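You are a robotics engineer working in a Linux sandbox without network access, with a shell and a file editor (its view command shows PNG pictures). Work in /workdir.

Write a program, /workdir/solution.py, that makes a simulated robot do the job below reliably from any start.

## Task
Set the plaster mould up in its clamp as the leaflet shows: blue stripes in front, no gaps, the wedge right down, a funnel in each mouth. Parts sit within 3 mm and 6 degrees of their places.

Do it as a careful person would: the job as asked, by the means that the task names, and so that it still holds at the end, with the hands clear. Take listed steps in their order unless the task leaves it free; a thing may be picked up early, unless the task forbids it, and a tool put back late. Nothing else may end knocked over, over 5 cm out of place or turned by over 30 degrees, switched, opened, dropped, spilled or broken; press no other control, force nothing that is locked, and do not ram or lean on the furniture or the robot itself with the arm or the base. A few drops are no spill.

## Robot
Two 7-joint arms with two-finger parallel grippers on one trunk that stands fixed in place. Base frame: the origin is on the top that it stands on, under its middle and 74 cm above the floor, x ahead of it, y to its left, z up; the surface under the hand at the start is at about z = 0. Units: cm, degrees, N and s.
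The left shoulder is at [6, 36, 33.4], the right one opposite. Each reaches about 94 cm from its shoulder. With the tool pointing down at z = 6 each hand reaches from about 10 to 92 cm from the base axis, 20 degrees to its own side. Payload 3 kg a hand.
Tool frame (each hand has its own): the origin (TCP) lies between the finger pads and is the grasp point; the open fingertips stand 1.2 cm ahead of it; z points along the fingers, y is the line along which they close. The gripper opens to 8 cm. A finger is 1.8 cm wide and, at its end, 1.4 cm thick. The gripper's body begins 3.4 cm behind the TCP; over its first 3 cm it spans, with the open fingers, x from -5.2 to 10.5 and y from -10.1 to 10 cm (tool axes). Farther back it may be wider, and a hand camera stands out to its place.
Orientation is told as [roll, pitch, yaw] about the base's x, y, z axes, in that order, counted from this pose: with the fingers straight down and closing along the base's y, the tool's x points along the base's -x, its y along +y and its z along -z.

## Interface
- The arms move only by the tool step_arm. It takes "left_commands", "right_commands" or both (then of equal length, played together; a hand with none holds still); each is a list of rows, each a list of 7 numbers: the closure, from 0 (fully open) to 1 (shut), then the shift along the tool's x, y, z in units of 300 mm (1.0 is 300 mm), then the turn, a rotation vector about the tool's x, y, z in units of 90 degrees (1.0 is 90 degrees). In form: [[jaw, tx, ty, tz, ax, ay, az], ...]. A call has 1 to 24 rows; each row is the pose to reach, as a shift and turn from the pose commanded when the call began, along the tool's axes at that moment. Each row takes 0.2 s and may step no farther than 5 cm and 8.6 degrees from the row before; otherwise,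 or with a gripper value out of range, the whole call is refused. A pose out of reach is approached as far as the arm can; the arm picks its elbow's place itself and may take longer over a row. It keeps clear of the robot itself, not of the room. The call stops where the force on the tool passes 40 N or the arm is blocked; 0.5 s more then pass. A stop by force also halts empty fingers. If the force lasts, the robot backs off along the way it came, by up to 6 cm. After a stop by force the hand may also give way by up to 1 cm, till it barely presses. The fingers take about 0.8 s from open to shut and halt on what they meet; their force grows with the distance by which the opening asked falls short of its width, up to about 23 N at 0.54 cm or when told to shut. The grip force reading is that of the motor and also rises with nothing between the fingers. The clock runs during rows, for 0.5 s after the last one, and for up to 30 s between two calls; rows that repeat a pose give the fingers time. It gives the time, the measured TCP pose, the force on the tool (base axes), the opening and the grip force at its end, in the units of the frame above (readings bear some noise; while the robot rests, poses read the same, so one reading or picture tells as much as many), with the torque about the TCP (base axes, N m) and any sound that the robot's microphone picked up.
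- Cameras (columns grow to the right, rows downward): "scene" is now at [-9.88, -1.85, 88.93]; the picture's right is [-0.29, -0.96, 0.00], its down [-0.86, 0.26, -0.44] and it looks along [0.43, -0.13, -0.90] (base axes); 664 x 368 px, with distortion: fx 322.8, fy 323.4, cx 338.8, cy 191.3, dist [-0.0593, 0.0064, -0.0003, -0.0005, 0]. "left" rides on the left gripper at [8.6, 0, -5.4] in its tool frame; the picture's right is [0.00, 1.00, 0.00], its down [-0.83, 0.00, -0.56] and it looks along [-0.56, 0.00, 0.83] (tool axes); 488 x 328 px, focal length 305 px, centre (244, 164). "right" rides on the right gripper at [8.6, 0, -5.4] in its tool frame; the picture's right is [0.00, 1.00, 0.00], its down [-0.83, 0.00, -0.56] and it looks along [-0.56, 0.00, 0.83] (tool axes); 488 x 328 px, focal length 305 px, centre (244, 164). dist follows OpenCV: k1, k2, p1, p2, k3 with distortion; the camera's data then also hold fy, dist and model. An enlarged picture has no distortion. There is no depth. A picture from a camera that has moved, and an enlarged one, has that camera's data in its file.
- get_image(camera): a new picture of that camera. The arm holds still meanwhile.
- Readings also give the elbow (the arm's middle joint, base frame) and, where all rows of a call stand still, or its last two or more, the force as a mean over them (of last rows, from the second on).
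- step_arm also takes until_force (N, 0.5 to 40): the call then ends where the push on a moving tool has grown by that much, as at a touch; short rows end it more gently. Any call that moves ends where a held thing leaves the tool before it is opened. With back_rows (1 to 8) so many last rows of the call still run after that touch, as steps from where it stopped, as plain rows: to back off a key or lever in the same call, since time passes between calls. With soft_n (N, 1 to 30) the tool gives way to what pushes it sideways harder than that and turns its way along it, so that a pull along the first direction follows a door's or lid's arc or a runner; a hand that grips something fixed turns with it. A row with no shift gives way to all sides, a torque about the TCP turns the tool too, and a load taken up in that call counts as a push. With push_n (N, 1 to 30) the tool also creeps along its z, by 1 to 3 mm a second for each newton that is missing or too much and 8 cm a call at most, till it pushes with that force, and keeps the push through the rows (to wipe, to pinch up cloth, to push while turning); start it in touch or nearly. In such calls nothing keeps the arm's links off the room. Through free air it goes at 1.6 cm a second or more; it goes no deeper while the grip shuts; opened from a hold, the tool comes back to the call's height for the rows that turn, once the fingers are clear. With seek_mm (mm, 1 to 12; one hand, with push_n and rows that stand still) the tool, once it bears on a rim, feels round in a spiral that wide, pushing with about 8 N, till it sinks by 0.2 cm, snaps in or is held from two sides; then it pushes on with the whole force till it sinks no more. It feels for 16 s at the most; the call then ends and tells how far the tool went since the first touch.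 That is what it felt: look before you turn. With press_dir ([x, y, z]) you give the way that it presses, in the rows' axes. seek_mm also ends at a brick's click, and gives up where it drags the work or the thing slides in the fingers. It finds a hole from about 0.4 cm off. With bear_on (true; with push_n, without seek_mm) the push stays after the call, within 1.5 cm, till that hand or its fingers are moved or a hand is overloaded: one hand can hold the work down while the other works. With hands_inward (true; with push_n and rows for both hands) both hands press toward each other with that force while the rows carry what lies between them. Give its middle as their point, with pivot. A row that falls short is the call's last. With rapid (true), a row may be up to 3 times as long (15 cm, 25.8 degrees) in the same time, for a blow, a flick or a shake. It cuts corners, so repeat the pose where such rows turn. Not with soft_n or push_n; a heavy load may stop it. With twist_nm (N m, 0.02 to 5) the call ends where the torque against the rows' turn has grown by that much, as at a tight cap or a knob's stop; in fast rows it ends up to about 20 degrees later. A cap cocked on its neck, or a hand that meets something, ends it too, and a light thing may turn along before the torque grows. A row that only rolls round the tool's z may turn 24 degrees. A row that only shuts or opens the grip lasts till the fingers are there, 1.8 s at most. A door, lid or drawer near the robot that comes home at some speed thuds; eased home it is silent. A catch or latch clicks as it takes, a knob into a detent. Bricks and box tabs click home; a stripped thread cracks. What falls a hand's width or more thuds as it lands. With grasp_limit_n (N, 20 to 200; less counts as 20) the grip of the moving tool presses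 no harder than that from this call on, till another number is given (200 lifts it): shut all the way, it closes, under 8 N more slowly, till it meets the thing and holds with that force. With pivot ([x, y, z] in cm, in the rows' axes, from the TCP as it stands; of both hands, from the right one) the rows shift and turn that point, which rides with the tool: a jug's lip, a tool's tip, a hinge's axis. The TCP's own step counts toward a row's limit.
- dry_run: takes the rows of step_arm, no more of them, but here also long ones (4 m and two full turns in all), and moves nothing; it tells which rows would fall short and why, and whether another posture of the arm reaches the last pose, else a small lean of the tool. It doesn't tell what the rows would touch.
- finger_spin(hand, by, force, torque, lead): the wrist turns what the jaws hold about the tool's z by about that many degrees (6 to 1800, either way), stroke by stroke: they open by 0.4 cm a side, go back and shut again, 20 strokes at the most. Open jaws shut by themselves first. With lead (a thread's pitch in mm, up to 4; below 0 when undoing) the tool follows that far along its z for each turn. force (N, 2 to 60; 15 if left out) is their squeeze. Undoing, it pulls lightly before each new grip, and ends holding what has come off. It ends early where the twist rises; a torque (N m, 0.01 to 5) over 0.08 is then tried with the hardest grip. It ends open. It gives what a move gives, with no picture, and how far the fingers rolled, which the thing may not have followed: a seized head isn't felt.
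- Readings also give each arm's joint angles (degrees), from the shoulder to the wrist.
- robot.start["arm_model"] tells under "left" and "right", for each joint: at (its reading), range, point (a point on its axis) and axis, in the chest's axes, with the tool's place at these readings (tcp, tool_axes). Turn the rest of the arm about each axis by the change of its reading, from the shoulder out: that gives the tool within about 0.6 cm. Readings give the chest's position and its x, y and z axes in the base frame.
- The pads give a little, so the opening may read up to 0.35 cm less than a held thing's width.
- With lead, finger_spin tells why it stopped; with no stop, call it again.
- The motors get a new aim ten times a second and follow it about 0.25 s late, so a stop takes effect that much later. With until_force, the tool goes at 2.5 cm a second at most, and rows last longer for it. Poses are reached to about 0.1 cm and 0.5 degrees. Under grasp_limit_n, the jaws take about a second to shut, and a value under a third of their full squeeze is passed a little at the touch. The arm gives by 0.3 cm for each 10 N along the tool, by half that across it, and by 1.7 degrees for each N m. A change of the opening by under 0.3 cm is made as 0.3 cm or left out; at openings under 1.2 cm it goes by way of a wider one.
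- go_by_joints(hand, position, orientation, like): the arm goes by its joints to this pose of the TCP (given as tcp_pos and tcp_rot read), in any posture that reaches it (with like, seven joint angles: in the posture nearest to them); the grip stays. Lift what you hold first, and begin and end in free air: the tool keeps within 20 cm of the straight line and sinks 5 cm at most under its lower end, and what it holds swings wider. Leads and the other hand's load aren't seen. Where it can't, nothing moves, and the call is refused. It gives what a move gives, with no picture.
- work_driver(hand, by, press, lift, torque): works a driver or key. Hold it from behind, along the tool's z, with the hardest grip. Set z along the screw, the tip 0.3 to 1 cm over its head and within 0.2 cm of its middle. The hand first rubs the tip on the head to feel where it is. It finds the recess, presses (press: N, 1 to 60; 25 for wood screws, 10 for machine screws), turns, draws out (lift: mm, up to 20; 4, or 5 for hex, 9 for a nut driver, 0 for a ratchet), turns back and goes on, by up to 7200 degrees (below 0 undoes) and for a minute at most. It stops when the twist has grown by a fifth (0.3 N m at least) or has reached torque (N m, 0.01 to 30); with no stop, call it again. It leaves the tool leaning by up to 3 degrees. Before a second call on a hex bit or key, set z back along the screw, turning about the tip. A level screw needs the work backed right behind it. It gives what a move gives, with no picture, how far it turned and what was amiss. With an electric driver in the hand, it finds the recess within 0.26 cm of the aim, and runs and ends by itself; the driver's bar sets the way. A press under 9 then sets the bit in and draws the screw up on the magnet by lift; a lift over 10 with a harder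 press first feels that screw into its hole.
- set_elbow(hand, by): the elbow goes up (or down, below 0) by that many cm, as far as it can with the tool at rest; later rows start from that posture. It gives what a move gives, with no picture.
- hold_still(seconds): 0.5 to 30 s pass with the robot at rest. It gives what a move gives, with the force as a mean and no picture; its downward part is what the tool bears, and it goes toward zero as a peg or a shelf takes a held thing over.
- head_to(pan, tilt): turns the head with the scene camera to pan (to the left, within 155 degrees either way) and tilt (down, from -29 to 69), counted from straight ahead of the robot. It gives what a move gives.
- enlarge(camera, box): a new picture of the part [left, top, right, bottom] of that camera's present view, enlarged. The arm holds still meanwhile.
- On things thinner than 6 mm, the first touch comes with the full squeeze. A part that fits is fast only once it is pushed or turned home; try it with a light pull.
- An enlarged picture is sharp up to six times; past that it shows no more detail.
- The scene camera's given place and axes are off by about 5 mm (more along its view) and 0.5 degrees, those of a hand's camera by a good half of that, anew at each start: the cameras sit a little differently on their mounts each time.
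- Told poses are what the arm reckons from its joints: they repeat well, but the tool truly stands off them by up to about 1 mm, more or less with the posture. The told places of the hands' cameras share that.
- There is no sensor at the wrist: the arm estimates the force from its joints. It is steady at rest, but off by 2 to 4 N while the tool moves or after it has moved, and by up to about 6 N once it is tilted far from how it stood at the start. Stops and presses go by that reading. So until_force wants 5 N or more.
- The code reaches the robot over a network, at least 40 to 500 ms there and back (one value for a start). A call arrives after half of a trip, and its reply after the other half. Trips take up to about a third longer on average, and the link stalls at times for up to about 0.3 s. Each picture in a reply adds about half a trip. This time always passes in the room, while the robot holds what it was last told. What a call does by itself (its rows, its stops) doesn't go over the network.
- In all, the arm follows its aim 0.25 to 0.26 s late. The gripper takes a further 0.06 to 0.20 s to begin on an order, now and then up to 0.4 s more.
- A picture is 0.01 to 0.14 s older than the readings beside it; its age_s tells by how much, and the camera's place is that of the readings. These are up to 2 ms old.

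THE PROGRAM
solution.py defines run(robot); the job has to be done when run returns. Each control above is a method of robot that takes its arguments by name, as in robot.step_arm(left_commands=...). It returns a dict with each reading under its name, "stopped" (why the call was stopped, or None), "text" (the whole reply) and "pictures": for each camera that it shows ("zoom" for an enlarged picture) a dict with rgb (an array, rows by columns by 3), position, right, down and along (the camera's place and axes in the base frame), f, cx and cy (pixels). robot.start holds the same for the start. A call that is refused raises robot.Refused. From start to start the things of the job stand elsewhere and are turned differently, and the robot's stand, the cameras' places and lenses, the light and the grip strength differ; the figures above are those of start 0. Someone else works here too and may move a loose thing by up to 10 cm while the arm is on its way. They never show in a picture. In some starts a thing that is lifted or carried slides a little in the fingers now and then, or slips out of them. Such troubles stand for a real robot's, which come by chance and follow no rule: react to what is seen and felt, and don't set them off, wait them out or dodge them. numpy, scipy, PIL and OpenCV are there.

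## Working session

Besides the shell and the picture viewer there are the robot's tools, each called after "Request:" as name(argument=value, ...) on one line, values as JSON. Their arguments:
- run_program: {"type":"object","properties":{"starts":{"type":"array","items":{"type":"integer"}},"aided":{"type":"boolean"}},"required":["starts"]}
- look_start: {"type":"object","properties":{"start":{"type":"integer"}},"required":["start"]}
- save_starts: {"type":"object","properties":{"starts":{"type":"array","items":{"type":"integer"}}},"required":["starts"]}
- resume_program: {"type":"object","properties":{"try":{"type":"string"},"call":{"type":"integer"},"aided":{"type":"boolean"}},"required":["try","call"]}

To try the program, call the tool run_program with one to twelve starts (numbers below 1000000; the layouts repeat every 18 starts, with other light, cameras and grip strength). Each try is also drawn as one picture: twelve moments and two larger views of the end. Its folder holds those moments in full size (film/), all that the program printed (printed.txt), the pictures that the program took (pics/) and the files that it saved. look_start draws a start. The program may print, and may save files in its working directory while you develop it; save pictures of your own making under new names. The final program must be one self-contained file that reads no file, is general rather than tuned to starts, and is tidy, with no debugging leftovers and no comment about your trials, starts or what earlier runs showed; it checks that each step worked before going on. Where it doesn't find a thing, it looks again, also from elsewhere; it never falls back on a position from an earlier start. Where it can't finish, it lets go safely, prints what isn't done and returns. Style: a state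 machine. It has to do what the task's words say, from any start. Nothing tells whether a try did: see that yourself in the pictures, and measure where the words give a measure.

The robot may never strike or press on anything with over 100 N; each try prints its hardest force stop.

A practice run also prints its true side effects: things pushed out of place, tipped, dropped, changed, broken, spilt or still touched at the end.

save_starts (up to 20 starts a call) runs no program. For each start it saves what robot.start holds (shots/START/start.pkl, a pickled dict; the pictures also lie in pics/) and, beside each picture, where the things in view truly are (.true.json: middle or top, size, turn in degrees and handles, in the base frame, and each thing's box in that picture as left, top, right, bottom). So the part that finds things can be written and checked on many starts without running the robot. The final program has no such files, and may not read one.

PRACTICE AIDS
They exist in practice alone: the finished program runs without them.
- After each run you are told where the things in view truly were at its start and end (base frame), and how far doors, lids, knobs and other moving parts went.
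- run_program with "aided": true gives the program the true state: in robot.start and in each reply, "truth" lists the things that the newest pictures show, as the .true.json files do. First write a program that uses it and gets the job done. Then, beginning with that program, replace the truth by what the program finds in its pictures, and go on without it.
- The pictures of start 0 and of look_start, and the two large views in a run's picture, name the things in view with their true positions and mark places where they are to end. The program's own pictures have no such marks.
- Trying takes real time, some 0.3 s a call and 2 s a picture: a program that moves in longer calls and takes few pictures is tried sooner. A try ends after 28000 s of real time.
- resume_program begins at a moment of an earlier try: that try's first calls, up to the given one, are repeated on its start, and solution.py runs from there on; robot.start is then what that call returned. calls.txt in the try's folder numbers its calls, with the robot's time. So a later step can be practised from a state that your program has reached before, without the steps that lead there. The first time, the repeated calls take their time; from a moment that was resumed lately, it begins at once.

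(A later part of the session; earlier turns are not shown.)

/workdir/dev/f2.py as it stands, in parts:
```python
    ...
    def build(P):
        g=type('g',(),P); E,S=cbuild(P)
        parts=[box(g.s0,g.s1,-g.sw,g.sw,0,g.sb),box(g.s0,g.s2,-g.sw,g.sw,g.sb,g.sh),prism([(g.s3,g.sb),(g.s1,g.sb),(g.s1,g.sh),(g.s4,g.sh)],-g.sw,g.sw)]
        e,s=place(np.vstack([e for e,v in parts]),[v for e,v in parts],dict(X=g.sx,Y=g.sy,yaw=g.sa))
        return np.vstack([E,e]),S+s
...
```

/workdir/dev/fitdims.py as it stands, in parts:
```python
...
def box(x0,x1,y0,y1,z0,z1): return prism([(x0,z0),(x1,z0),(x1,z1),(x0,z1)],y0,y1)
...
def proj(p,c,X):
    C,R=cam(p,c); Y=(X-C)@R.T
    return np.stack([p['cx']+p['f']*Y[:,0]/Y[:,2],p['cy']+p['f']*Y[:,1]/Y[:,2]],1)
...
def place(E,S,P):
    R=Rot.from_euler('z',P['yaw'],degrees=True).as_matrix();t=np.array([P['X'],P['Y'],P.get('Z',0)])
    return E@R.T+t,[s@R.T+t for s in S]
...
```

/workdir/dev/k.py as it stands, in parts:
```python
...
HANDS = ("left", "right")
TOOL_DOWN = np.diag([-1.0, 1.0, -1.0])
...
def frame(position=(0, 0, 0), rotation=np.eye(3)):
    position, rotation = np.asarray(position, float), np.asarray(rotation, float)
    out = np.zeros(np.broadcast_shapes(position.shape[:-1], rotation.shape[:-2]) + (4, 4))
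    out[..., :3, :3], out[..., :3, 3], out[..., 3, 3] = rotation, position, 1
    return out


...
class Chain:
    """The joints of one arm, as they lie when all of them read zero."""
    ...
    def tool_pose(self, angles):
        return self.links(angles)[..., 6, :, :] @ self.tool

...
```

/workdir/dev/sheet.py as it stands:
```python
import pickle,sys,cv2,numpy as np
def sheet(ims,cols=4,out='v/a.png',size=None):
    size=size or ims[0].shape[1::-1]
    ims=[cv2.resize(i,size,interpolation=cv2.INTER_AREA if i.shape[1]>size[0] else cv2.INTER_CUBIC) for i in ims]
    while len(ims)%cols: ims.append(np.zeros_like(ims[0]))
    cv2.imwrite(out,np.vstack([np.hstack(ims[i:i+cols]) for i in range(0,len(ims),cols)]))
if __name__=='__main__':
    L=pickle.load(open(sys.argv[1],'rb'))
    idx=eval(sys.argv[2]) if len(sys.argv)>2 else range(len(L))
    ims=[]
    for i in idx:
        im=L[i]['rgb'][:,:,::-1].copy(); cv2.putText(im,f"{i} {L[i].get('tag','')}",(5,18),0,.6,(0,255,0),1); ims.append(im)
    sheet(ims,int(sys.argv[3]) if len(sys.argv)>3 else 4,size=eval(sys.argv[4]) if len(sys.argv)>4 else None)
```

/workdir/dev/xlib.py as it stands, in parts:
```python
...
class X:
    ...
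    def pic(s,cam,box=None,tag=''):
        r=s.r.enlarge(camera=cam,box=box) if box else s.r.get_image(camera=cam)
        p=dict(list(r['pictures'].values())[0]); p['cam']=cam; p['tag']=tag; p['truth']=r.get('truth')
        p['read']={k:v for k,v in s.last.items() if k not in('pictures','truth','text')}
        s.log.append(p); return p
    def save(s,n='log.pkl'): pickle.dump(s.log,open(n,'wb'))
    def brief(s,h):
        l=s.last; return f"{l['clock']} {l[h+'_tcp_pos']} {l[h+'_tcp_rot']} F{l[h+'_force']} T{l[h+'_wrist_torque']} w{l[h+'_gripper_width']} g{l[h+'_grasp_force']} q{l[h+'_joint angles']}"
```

```bash
cd /workdir && cat > dev/build.py <<'EOF'
"""build.py [extra.py]: solution.py = src/*.py (+ extra, which overrides run)"""
import glob,sys
parts=[open(f).read().strip('\n') for f in sorted(glob.glob('/workdir/src/*.py'))]
lib='\n\n\n'.join(parts)+'\n'
open('/workdir/dev/k.py','w').write(lib)
if len(sys.argv)>1 and sys.argv[1]=='lib': sys.exit()
open('/workdir/solution.py','w').write(lib+''.join('\n\n'+open(f).read() for f in sys.argv[1:]))
EOF
cat > dev/e1.py <<'EOF'
def rpy(R): return Rotation.from_matrix(R@TOOL_DOWN).as_euler('xyz',degrees=True)
def run(robot):
    np.set_printoptions(precision=1,suppress=True,linewidth=170)
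    x=X(robot); d=robot.start
    chest=frame(d['chest position'],np.transpose(d['chest axes']))
    C={h:Chain(d['arm_model'][h],chest) for h in HANDS}
    def go(h,q,like=True):
        T=C[h].tool_pose(np.array(q,float)); t0=x.last['clock']
        try:
            x.last=robot.go_by_joints(hand=h,position=T[:3,3].tolist(),orientation=rpy(T[:3,:3]).tolist(),**({'like':list(map(float,q))} if like else {}))
            print('GO',h,q,T[:3,3],'dt',round(x.last['clock']-t0,2),x.last['stopped'],x.brief(h))
            print('   ',[l for l in x.last['text'].split('\n') if ':' not in l or l.split(':')[0] not in x.last])
        except robot.Refused as e: print('REFUSED',h,q,e)
    for h in HANDS: go(h,[-20,-35,0,115,0,95,-20])
    x.pic('scene',tag='park')
    for pan,tilt in ((0,69),(60,45),(-60,45),(150,40),(-150,40),(0,20),(90,15),(-90,15)):
        t0=x.last['clock'];x.last=robot.head_to(pan=pan,tilt=tilt);print(x.last['clock']-t0); x.pic('scene',tag=f'{pan},{tilt}')
    x.last=robot.head_to(pan=0,tilt=60)
    go('right',[-70,-35,0,115,0,95,-20]); go('left',[-70,-35,0,115,0,95,-20]); x.pic('scene',tag='wide')
    go('right',[-70,-35,0,115,0,95,100]);
    go('right',[-70,-35,0,115,0,95,-200]);
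    go('right',[30,-10,0,130,0,60,-20]); x.pic('scene',tag='mid')
    go('right',[30,-10,60,130,0,60,-20]); x.pic('scene',tag='mid')
    go('right',[-60,-10,60,130,0,60,-20]); x.pic('scene',tag='mid')
    x.save()
EOF
python3 dev/build.py dev/xlib.py dev/e1.py
```

```text
(no output)
```

Request:
run_program(starts=[4], aided=true)

```text
start 4: the program ran to its end; ended at 56 s after 31 calls; force stops 0; side effects: none; picture: runs/008_start4/film.png
truly, at the start (base frame, cm): keyed mould end middle [45.1, -41.5, 3.9], turned 177.0 degrees; middle mould piece middle [20.3, -74.4, 3.9], turned 15.0 degrees; middle mould piece middle [12.6, -15.5, 3.9], turned 25.0 degrees; middle mould piece middle [10.9, -52.0, 3.9], turned 116.0 degrees; socketed mould end middle [50.1, -31.9, 3.9], turned -169.0 degrees; pressure block middle [40.9, -81.6, 3.5], turned -131.0 degrees; red wedge middle [38.5, -71.3, 0.8], turned -126.0 degrees; slip funnel middle [22.9, -29.7, 2.9], turned -76.0 degrees; slip funnel middle [24.1, -34.2, 2.9], turned -76.0 degrees; slip funnel middle [25.2, -38.6, 2.9], turned -76.0 degrees; slip funnel middle [26.4, -43.1, 2.9], turned -76.0 degrees; middle fountain dish middle [48.5, 14.5, 1.3], turned -90.0 degrees; large fountain dish middle [34.5, 9.5, 1.3], turned -90.0 degrees; leaflet middle [64.9, 32.0, 13.3], turned -90.0 degrees; bud spout middle [26.5, 18.0, 1.9], turned 90.0 degrees; blue underglaze pot middle [17.5, -107.8, 2.3], turned -100.0 degrees
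truly, at the end (base frame, cm): keyed mould end middle [45.1, -41.5, 3.9], turned 177.0 degrees; middle mould piece middle [12.6, -15.5, 3.9], turned 25.0 degrees; socketed mould end middle [50.1, -31.9, 3.9], turned -169.0 degrees; red wedge middle [38.5, -71.3, 0.8], turned -126.0 degrees; slip funnel middle [22.9, -29.7, 2.9], turned -76.0 degrees; slip funnel middle [24.1, -34.2, 2.9], turned -76.0 degrees; slip funnel middle [25.2, -38.6, 2.9], turned -76.0 degrees; leaflet middle [64.9, -44.1, 13.3], turned -91.0 degrees; funnel stand middle [25.2, -38.7, 1.1], turned -76.0 degrees
GO left [-20, -35, 0, 115, 0, 95, -20] [39.4 48.2 59. ] dt 2.4 None 2.4 [39.38, 48.18, 59.0] [1.4, -4.8, -0.2] F[1.9, 0.0, 1.0] T[0.22, 0.09, 0.06] w8.0 g0.1 q[-20.5, -35.1, 0.2, 115.0, 0.4, 95.1, -20.5]
    []
GO right [-20, -35, 0, 115, 0, 95, -20] [ 39.5 -48.2  59. ] dt 2.6 None 5.0 [39.48, -48.15, 59.0] [-1.8, -4.5, 0.2] F[-0.4, -1.2, -0.7] T[0.06, -0.1, -0.06] w8.0 g0.1 q[-20.7, -34.8, 0.5, 114.8, 0.2, 95.2, -20.4]
    []
2.0
1.9000000000000004
2.5999999999999996
3.9000000000000004
4.700000000000001
3.0
2.299999999999997
3.3000000000000007
GO right [-70, -35, 0, 115, 0, 95, -20] [ 18.2 -69.4  59. ] dt 2.2 None 33.2 [18.13, -69.45, 58.94] [-1.6, -4.8, -50.2] F[1.5, -0.1, 0.8] T[-0.01, 0.15, -0.03] w8.0 g0.1 q[-69.3, -35.0, -0.5, 115.1, -0.3, 94.9, -19.5]
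    []
GO left [-70, -35, 0, 115, 0, 95, -20] [18.1 69.4 59. ] dt 2.1 None 35.3 [18.13, 69.48, 58.97] [1.8, -4.7, 50.1] F[2.7, -0.7, 1.9] T[0.19, 0.27, 0.05] w8.0 g0.0 q[-69.3, -35.0, -0.4, 115.0, -0.3, 94.9, -19.6]
    []
GO right [-70, -35, 0, 115, 0, 95, 100] [ 18.2 -69.4  59. ] dt 3.8 None 39.1 [18.19, -69.44, 58.97] [4.9, 0.6, -169.9] F[-0.5, -0.1, -0.3] T[0.0, -0.09, -0.09] w8.0 g0.0 q[-69.7, -35.0, -0.1, 114.9, -0.3, 95.1, 100.2]
    []
GO right [-70, -35, 0, 115, 0, 95, -200] [ 18.2 -69.4  59. ] dt 7.8 None 46.9 [18.24, -69.47, 58.94] [1.8, 4.5, 130.1] F[-0.2, -0.2, -0.6] T[-0.17, -0.02, -0.05] w8.0 g0.0 q[-64.3, -34.9, -3.4, 114.8, -2.4, 95.2, -197.5]
    []
GO right [30, -10, 0, 130, 0, 60, -20] [ 48.3 -11.6  33.2] dt 4.9 None 51.8 [48.25, -11.51, 33.19] [-0.3, 0.1, 50.0] F[0.0, -0.3, -0.1] T[0.06, -0.15, 0.04] w8.0 g0.0 q[27.5, -9.9, 2.6, 130.0, 0.2, 60.0, -20.1]
    []
REFUSED right [30, -10, 60, 130, 0, 60, -20] it found no way there; nothing moved
GO right [-60, -10, 60, 130, 0, 60, -20] [ 54.6 -37.   29. ] dt 3.6 None 55.4 [54.63, -36.97, 29.01] [-6.7, 7.3, 18.9] F[0.8, 0.8, 1.2] T[-0.13, 0.02, -0.02] w8.0 g0.0 q[-55.5, -9.0, 55.8, 130.2, -1.5, 59.6, -18.9]
    []
```

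```bash
cd /workdir && python3 dev/sheet.py runs/008_start4/log.pkl "range(12)" 3
```

```text
(no output)
```

View /workdir/v/a.png

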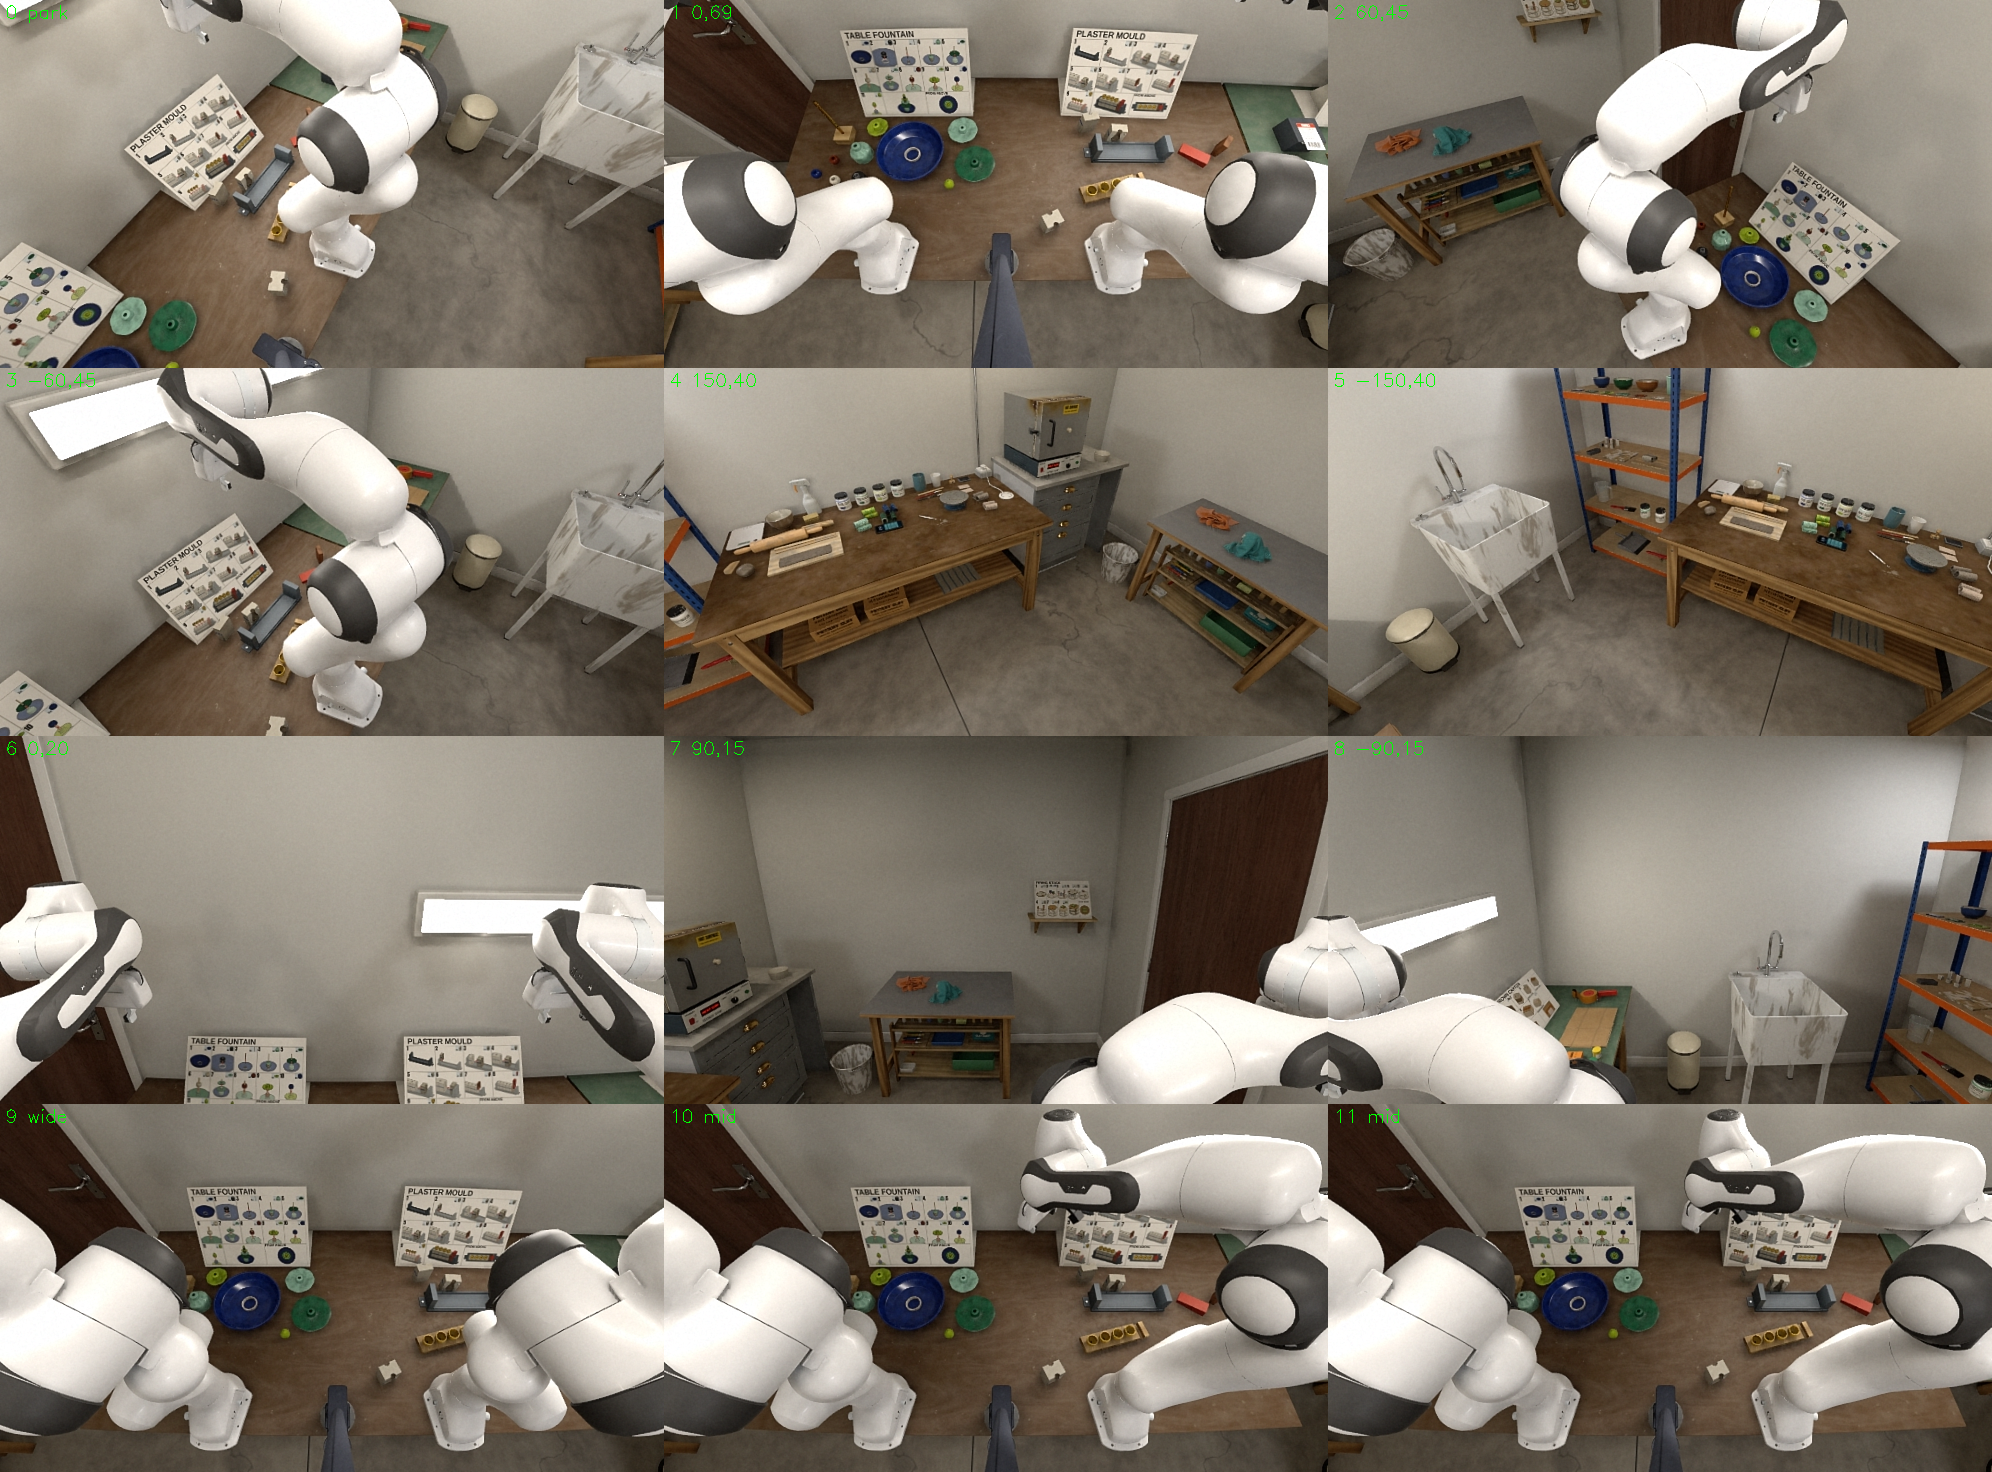

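```bash
cd /workdir
python3 -c "
import sys; sys.path.insert(0,'dev')
from sheet import *
ims=[]
for s in [0,1,2,3,5,6,7,8,9,11,12,13,14,15,17,18,22,26,34,58]:
    d=pickle.load(open(f'shots/{s}/start.pkl','rb'))
    im=d['pictures']['right' if s%2 else 'left']['rgb'][:,:,::-1].copy(); cv2.putText(im,str(s),(5,18),0,.6,(0,255,0),1); ims.append(im)
sheet(ims,5,size=(390,262))
"
```

```text
(no output)
```

View /workdir/v/a.png

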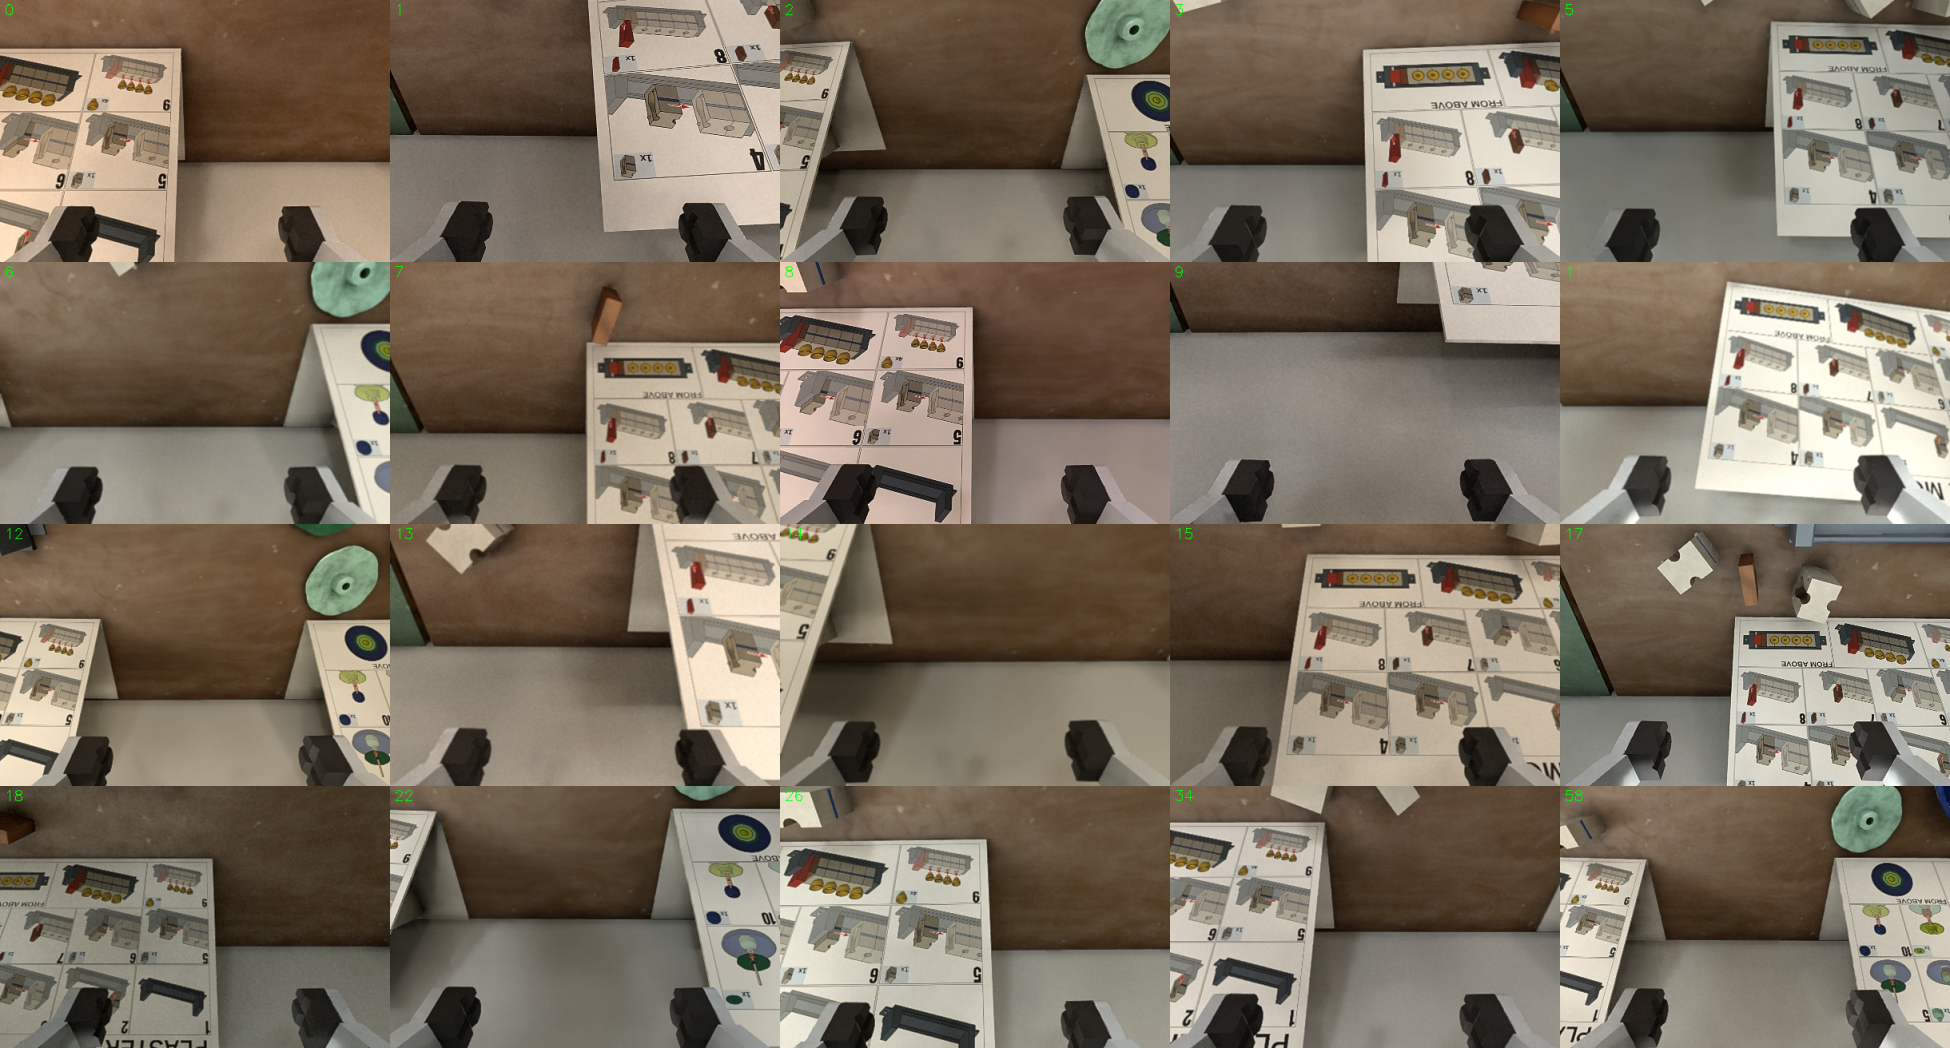

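```bash
cd /workdir && cat dev/f1.py dev/tri.py; python3 -c "
import pickle
for f in ['runs/004_start10/log.pkl','runs/006_start10/log.pkl','runs/007_start1/log.pkl','runs/007_start16/log.pkl']:
    L=pickle.load(open(f,'rb')); print(f,[(i,p['cam'],p['tag']) for i,p in enumerate(L)])
"; python3 dev/sheet.py runs/006_start10/log.pkl "range(len(L))" 6 "(325,218)"
```

```text
import sys; sys.path.insert(0,'dev')
from fitdims import *
from sheet import sheet
L6=pickle.load(open('runs/006_start10/log.pkl','rb'))
L=pickle.load(open('runs/004_start10/log.pkl','rb'))[:16]+L6[:3]
P=dict(X=39.454,Y=5.6,yaw=-89.92,b0=-1.9,b1=25.2,bw=3.95,bh=1.2,rl=2.9,rm=1.66,ri=3.09,ro=3.58,rh=2.03,ra=.05,rb=22.2,l0=-1.9,l1=0,lw=3.2,lh=7.8,r0=22.2,r1=23.0,r2=23.3,r3=25.2,rz=7.3,rz2=7.9,t0=-3.95,t1=27.35,tw=1.95,th=.43,fl=1.3)
def build(P):
    g=type('g',(),P)
    rails=[]
    for s in(-1,1):
        e,v=prism([(s*g.rl,g.bh),(s*g.ro,g.bh),(s*g.ro,g.rh),(s*g.ri,g.rh),(s*g.rl,g.rm)],g.ra,g.rb)
        rails.append((e[...,[1,0,2]],v[...,[1,0,2]]))
    parts=[box(g.b0,g.b1,-g.bw,g.bw,0,g.bh),box(g.l0,g.l1,-g.lw,g.lw,g.bh,g.lh),
      prism([(g.r0,g.bh),(g.r3,g.bh),(g.r3,g.rz2),(g.r2,g.rz2),(g.r1,g.rz)],-g.lw,g.lw),
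      box(g.t0,g.b0,-g.tw,g.tw,0,g.th),box(g.b1,g.t1,-g.tw,g.tw,0,g.th)]+rails
    return place(np.vstack([e for e,v in parts]),[v for e,v in parts],P)
c=np.array([ 0.08 , -0.173,  0.352 , 0.056 ,-0.191 , 0.46 ])
keys=[k for k in P if k not in('X','Y','yaw','fl')]

P.update(l1=0,l0=-1.9,lw=3.3,lh=7.7,rz2=7.5,r2=23.15,r1=22.95,rz=7.1,r3=25.15,ra=0,rb=22.2)
for it in range(6):
    own(L,build,P,c,radii=(6,4,3,2) if it<2 else (3,2))
    if it in(1,3): ascend(L,build,P,c,['lh','rz2','lw','l1','l0','r3','r2','r1','rz','r0','bh','b0','b1','ra','rb'],.2,9)
    P,c,ims=run(L,build,P,keys,out=1,radii=(3,2),c0=c,camfree=False)
for p in L: print(p['tag'],p['own'].round(2))
sheet([ims[i] for i in (6,15,17,18)],2,size=(850,571))
import pickle,numpy as np
def ray(p,u,v):
    d=p['along']+p['right']*(u-p['cx'])/p['f']+p['down']*(v-p['cy'])/p['f']; return np.array(p['position']),d/np.linalg.norm(d)
def tri(obs):
    A=np.zeros((3,3));b=np.zeros(3)
    for p,u,v in obs:
        c,d=ray(p,u,v);M=np.eye(3)-np.outer(d,d);A+=M;b+=M@c
    return np.linalg.solve(A,b).round(2)
def onz(p,u,v,z):
    c,d=ray(p,u,v);return (c+d*(z-c[2])/d[2]).round(2)
runs/004_start10/log.pkl [(0, 'right', 'front'), (1, 'right', 'frontz'), (2, 'right', 'frontz'), (3, 'right', 'y45'), (4, 'right', 'y90'), (5, 'right', 'y90near'), (6, 'right', ''), (7, 'right', 'front2'), (8, 'right', 'y-45'), (9, 'right', 'y-90'), (10, 'right', 'y-90near'), (11, 'right', ''), (12, 'right', 'rightpost'), (13, 'right', ''), (14, 'right', 'leftpost'), (15, 'right', ''), (16, 'scene', '')]
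runs/006_start10/log.pkl [(0, 'right', 'leftend'), (1, 'right', 'rightend'), (2, 'right', 'rightend2'), (3, 'right', 'mid'), (4, 'right', 'mid'), (5, 'right', 'mid'), (6, 'right', 'mid2'), (7, 'right', 'mid2'), (8, 'right', 'wedge'), (9, 'right', 'wedge'), (10, 'right', 'block'), (11, 'left', 'funnel'), (12, 'left', 'funnel'), (13, 'left', 'keyed'), (14, 'left', 'keyed'), (15, 'left', 'sock'), (16, 'left', 'sock'), (17, 'left', 'hand'), (18, 'left', 'hand90'), (19, 'left', 'hand90')]
runs/007_start1/log.pkl [(0, 'right', 'clamp'), (1, 'right', 'clamp'), (2, 'right', 'clamp'), (3, 'right', 'clamp'), (4, 'right', 'clamp'), (5, 'right', 'clamp'), (6, 'right', 'clamp'), (7, 'right', 'rpost'), (8, 'right', 'lpost'), (9, 'right', 'stand'), (10, 'right', 'stand'), (11, 'right', 'slot'), (12, 'right', 'wedge'), (13, 'left', 'funnel'), (14, 'left', 'funnel'), (15, 'left', 'funnel'), (16, 'left', 'w8'), (17, 'left', 'w5.6'), (18, 'left', 'w3.5'), (19, 'left', 'w0')]
runs/007_start16/log.pkl [(0, 'right', 'clamp'), (1, 'right', 'clamp'), (2, 'right', 'clamp'), (3, 'right', 'clamp'), (4, 'right', 'clamp'), (5, 'right', 'clamp'), (6, 'right', 'clamp'), (7, 'right', 'rpost'), (8, 'right', 'lpost'), (9, 'right', 'stand'), (10, 'right', 'stand'), (11, 'right', 'slot'), (12, 'right', 'wedge'), (13, 'left', 'funnel'), (14, 'left', 'funnel'), (15, 'left', 'funnel'), (16, 'left', 'w8'), (17, 'left', 'w5.6'), (18, 'left', 'w3.5'), (19, 'left', 'w0')]
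```

View /workdir/v/a.png

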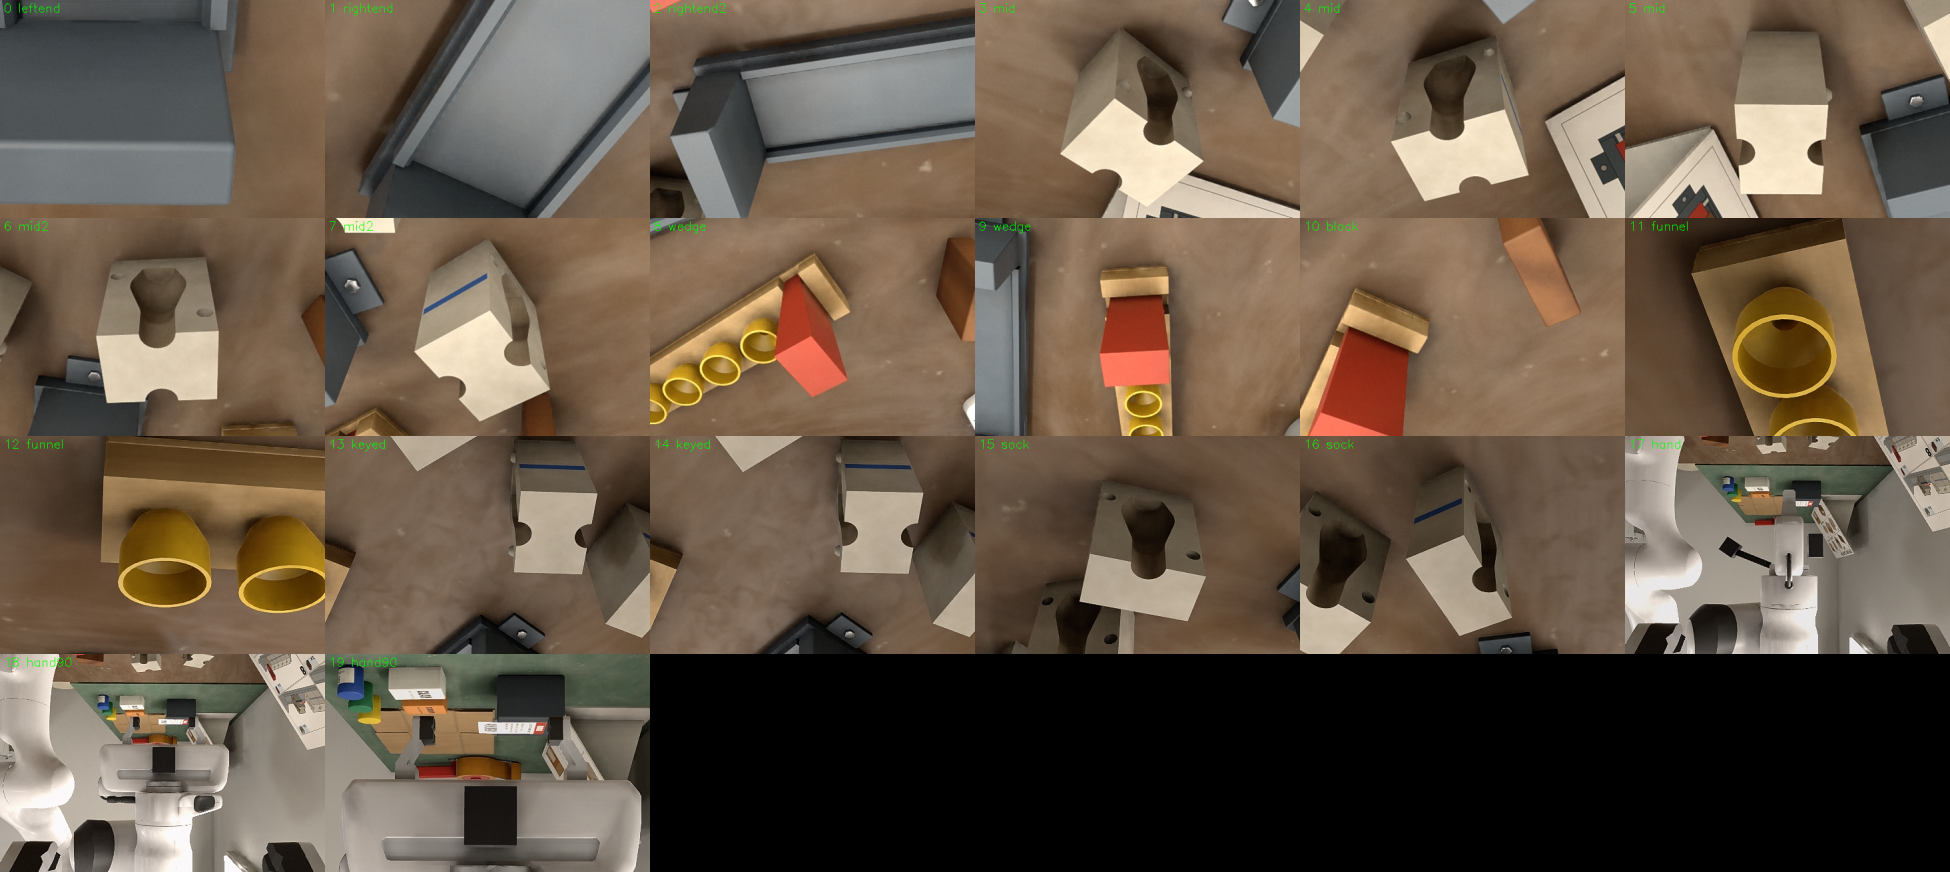

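```bash
cd /workdir && cat > dev/m1.py <<'EOF'
import sys; sys.path.insert(0,'dev')
from fitdims import *
from sheet import sheet
L=pickle.load(open('runs/006_start10/log.pkl','rb'))
def build(P): 
    e,v=box(-P['t']/2,P['t']/2,-2.8,2.8,0,7.8); return place(e,[v],P)
def rect(p,c,P,o,a,b,w,h,s=50):
    R=Rot.from_euler('z',P['yaw'],degrees=True).as_matrix();t=np.array([P['X'],P['Y'],0])
    u,v=np.meshgrid((np.arange(w*s)+.5)/s-w/2,h-1-(np.arange(h*s)+.5)/s)
    X=(np.array(o)+u[...,None]*np.array(a)+v[...,None]*np.array(b)).reshape(-1,3)@R.T+t
    q=(proj(p,c,X)-.5).reshape(*u.shape,2).astype('f')
    im=cv2.remap(p['rgb'][:,:,::-1].copy(),q[...,0],q[...,1],cv2.INTER_CUBIC)
    im=(255*(im/255.)**.7).astype('uint8')
    for k in range(-1,10): cv2.line(im,(0,(h-1-k)*s),(w*s,(h-1-k)*s),(0,160,0),1); cv2.putText(im,str(k),(2,(h-1-k)*s),0,.5,(0,255,0))
    for k in range(w): cv2.line(im,(k*s,0),(k*s,h*s),(0,160,0),1)
    return im
ims=[]
for i,X,Y,yaw,t,face in((6,36.1,-27.9,103,4.2,'x'),(7,36.1,-27.9,103,4.2,'y'),(4,46.8,-25.2,160,4.2,'x'),(15,38.2,21.1,-163,3.0,'x'),(13,29.6,20.4,-140,4.2,'y')):
    P=dict(X=X,Y=Y,yaw=yaw,t=t)
    P,c=run([L[i]],build,P,['X','Y','yaw'],radii=(14,10,7,5,3,2),prior=10)
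    R=Rot.from_euler('z',P['yaw'],degrees=True).as_matrix();e=R.T@(np.array(L[i]['position'])-[X,Y,0]);print(e)
    if face=='x': ims.append(rect(L[i],c,P,(np.sign(e[0])*t/2,0,0),(0,1,0),(0,0,1),8,10))
    else: ims.append(rect(L[i],c,P,(0,np.sign(e[1])*2.8,0),(1,0,0),(0,0,1),8,10))
sheet(ims,5)
EOF
python3 dev/m1.py
```

```text
{'X': 36.209, 'Y': -27.693, 'yaw': 102.809} cam [ 0.    -0.     0.536  0.167 -0.006 -0.004] med 0.103
[-13.83529185   0.80746474  24.91      ]
{'X': 35.818, 'Y': -27.674, 'yaw': 102.699} cam [-0.    -0.     0.544  0.332 -0.006 -0.004] med 0.07
[ -7.50626114 -11.83952886  24.77      ]
{'X': 46.914, 'Y': -25.526, 'yaw': 159.303} cam [ 0.    -0.     0.491 -0.002  0.318  0.   ] med 0.081
[13.34851455 -4.71661524 24.76      ]
{'X': 37.968, 'Y': 21.343, 'yaw': -163.296} cam [-0.    -0.001  0.176 -0.005  0.572  0.   ] med 0.159
[-13.64448786  -3.3705268   24.67      ]
{'X': 29.68, 'Y': 20.508, 'yaw': -139.773} cam [ 0.    -0.001  0.129 -0.194  0.226  0.001] med 0.126
[  4.09293743 -14.00568682  29.79      ]
```

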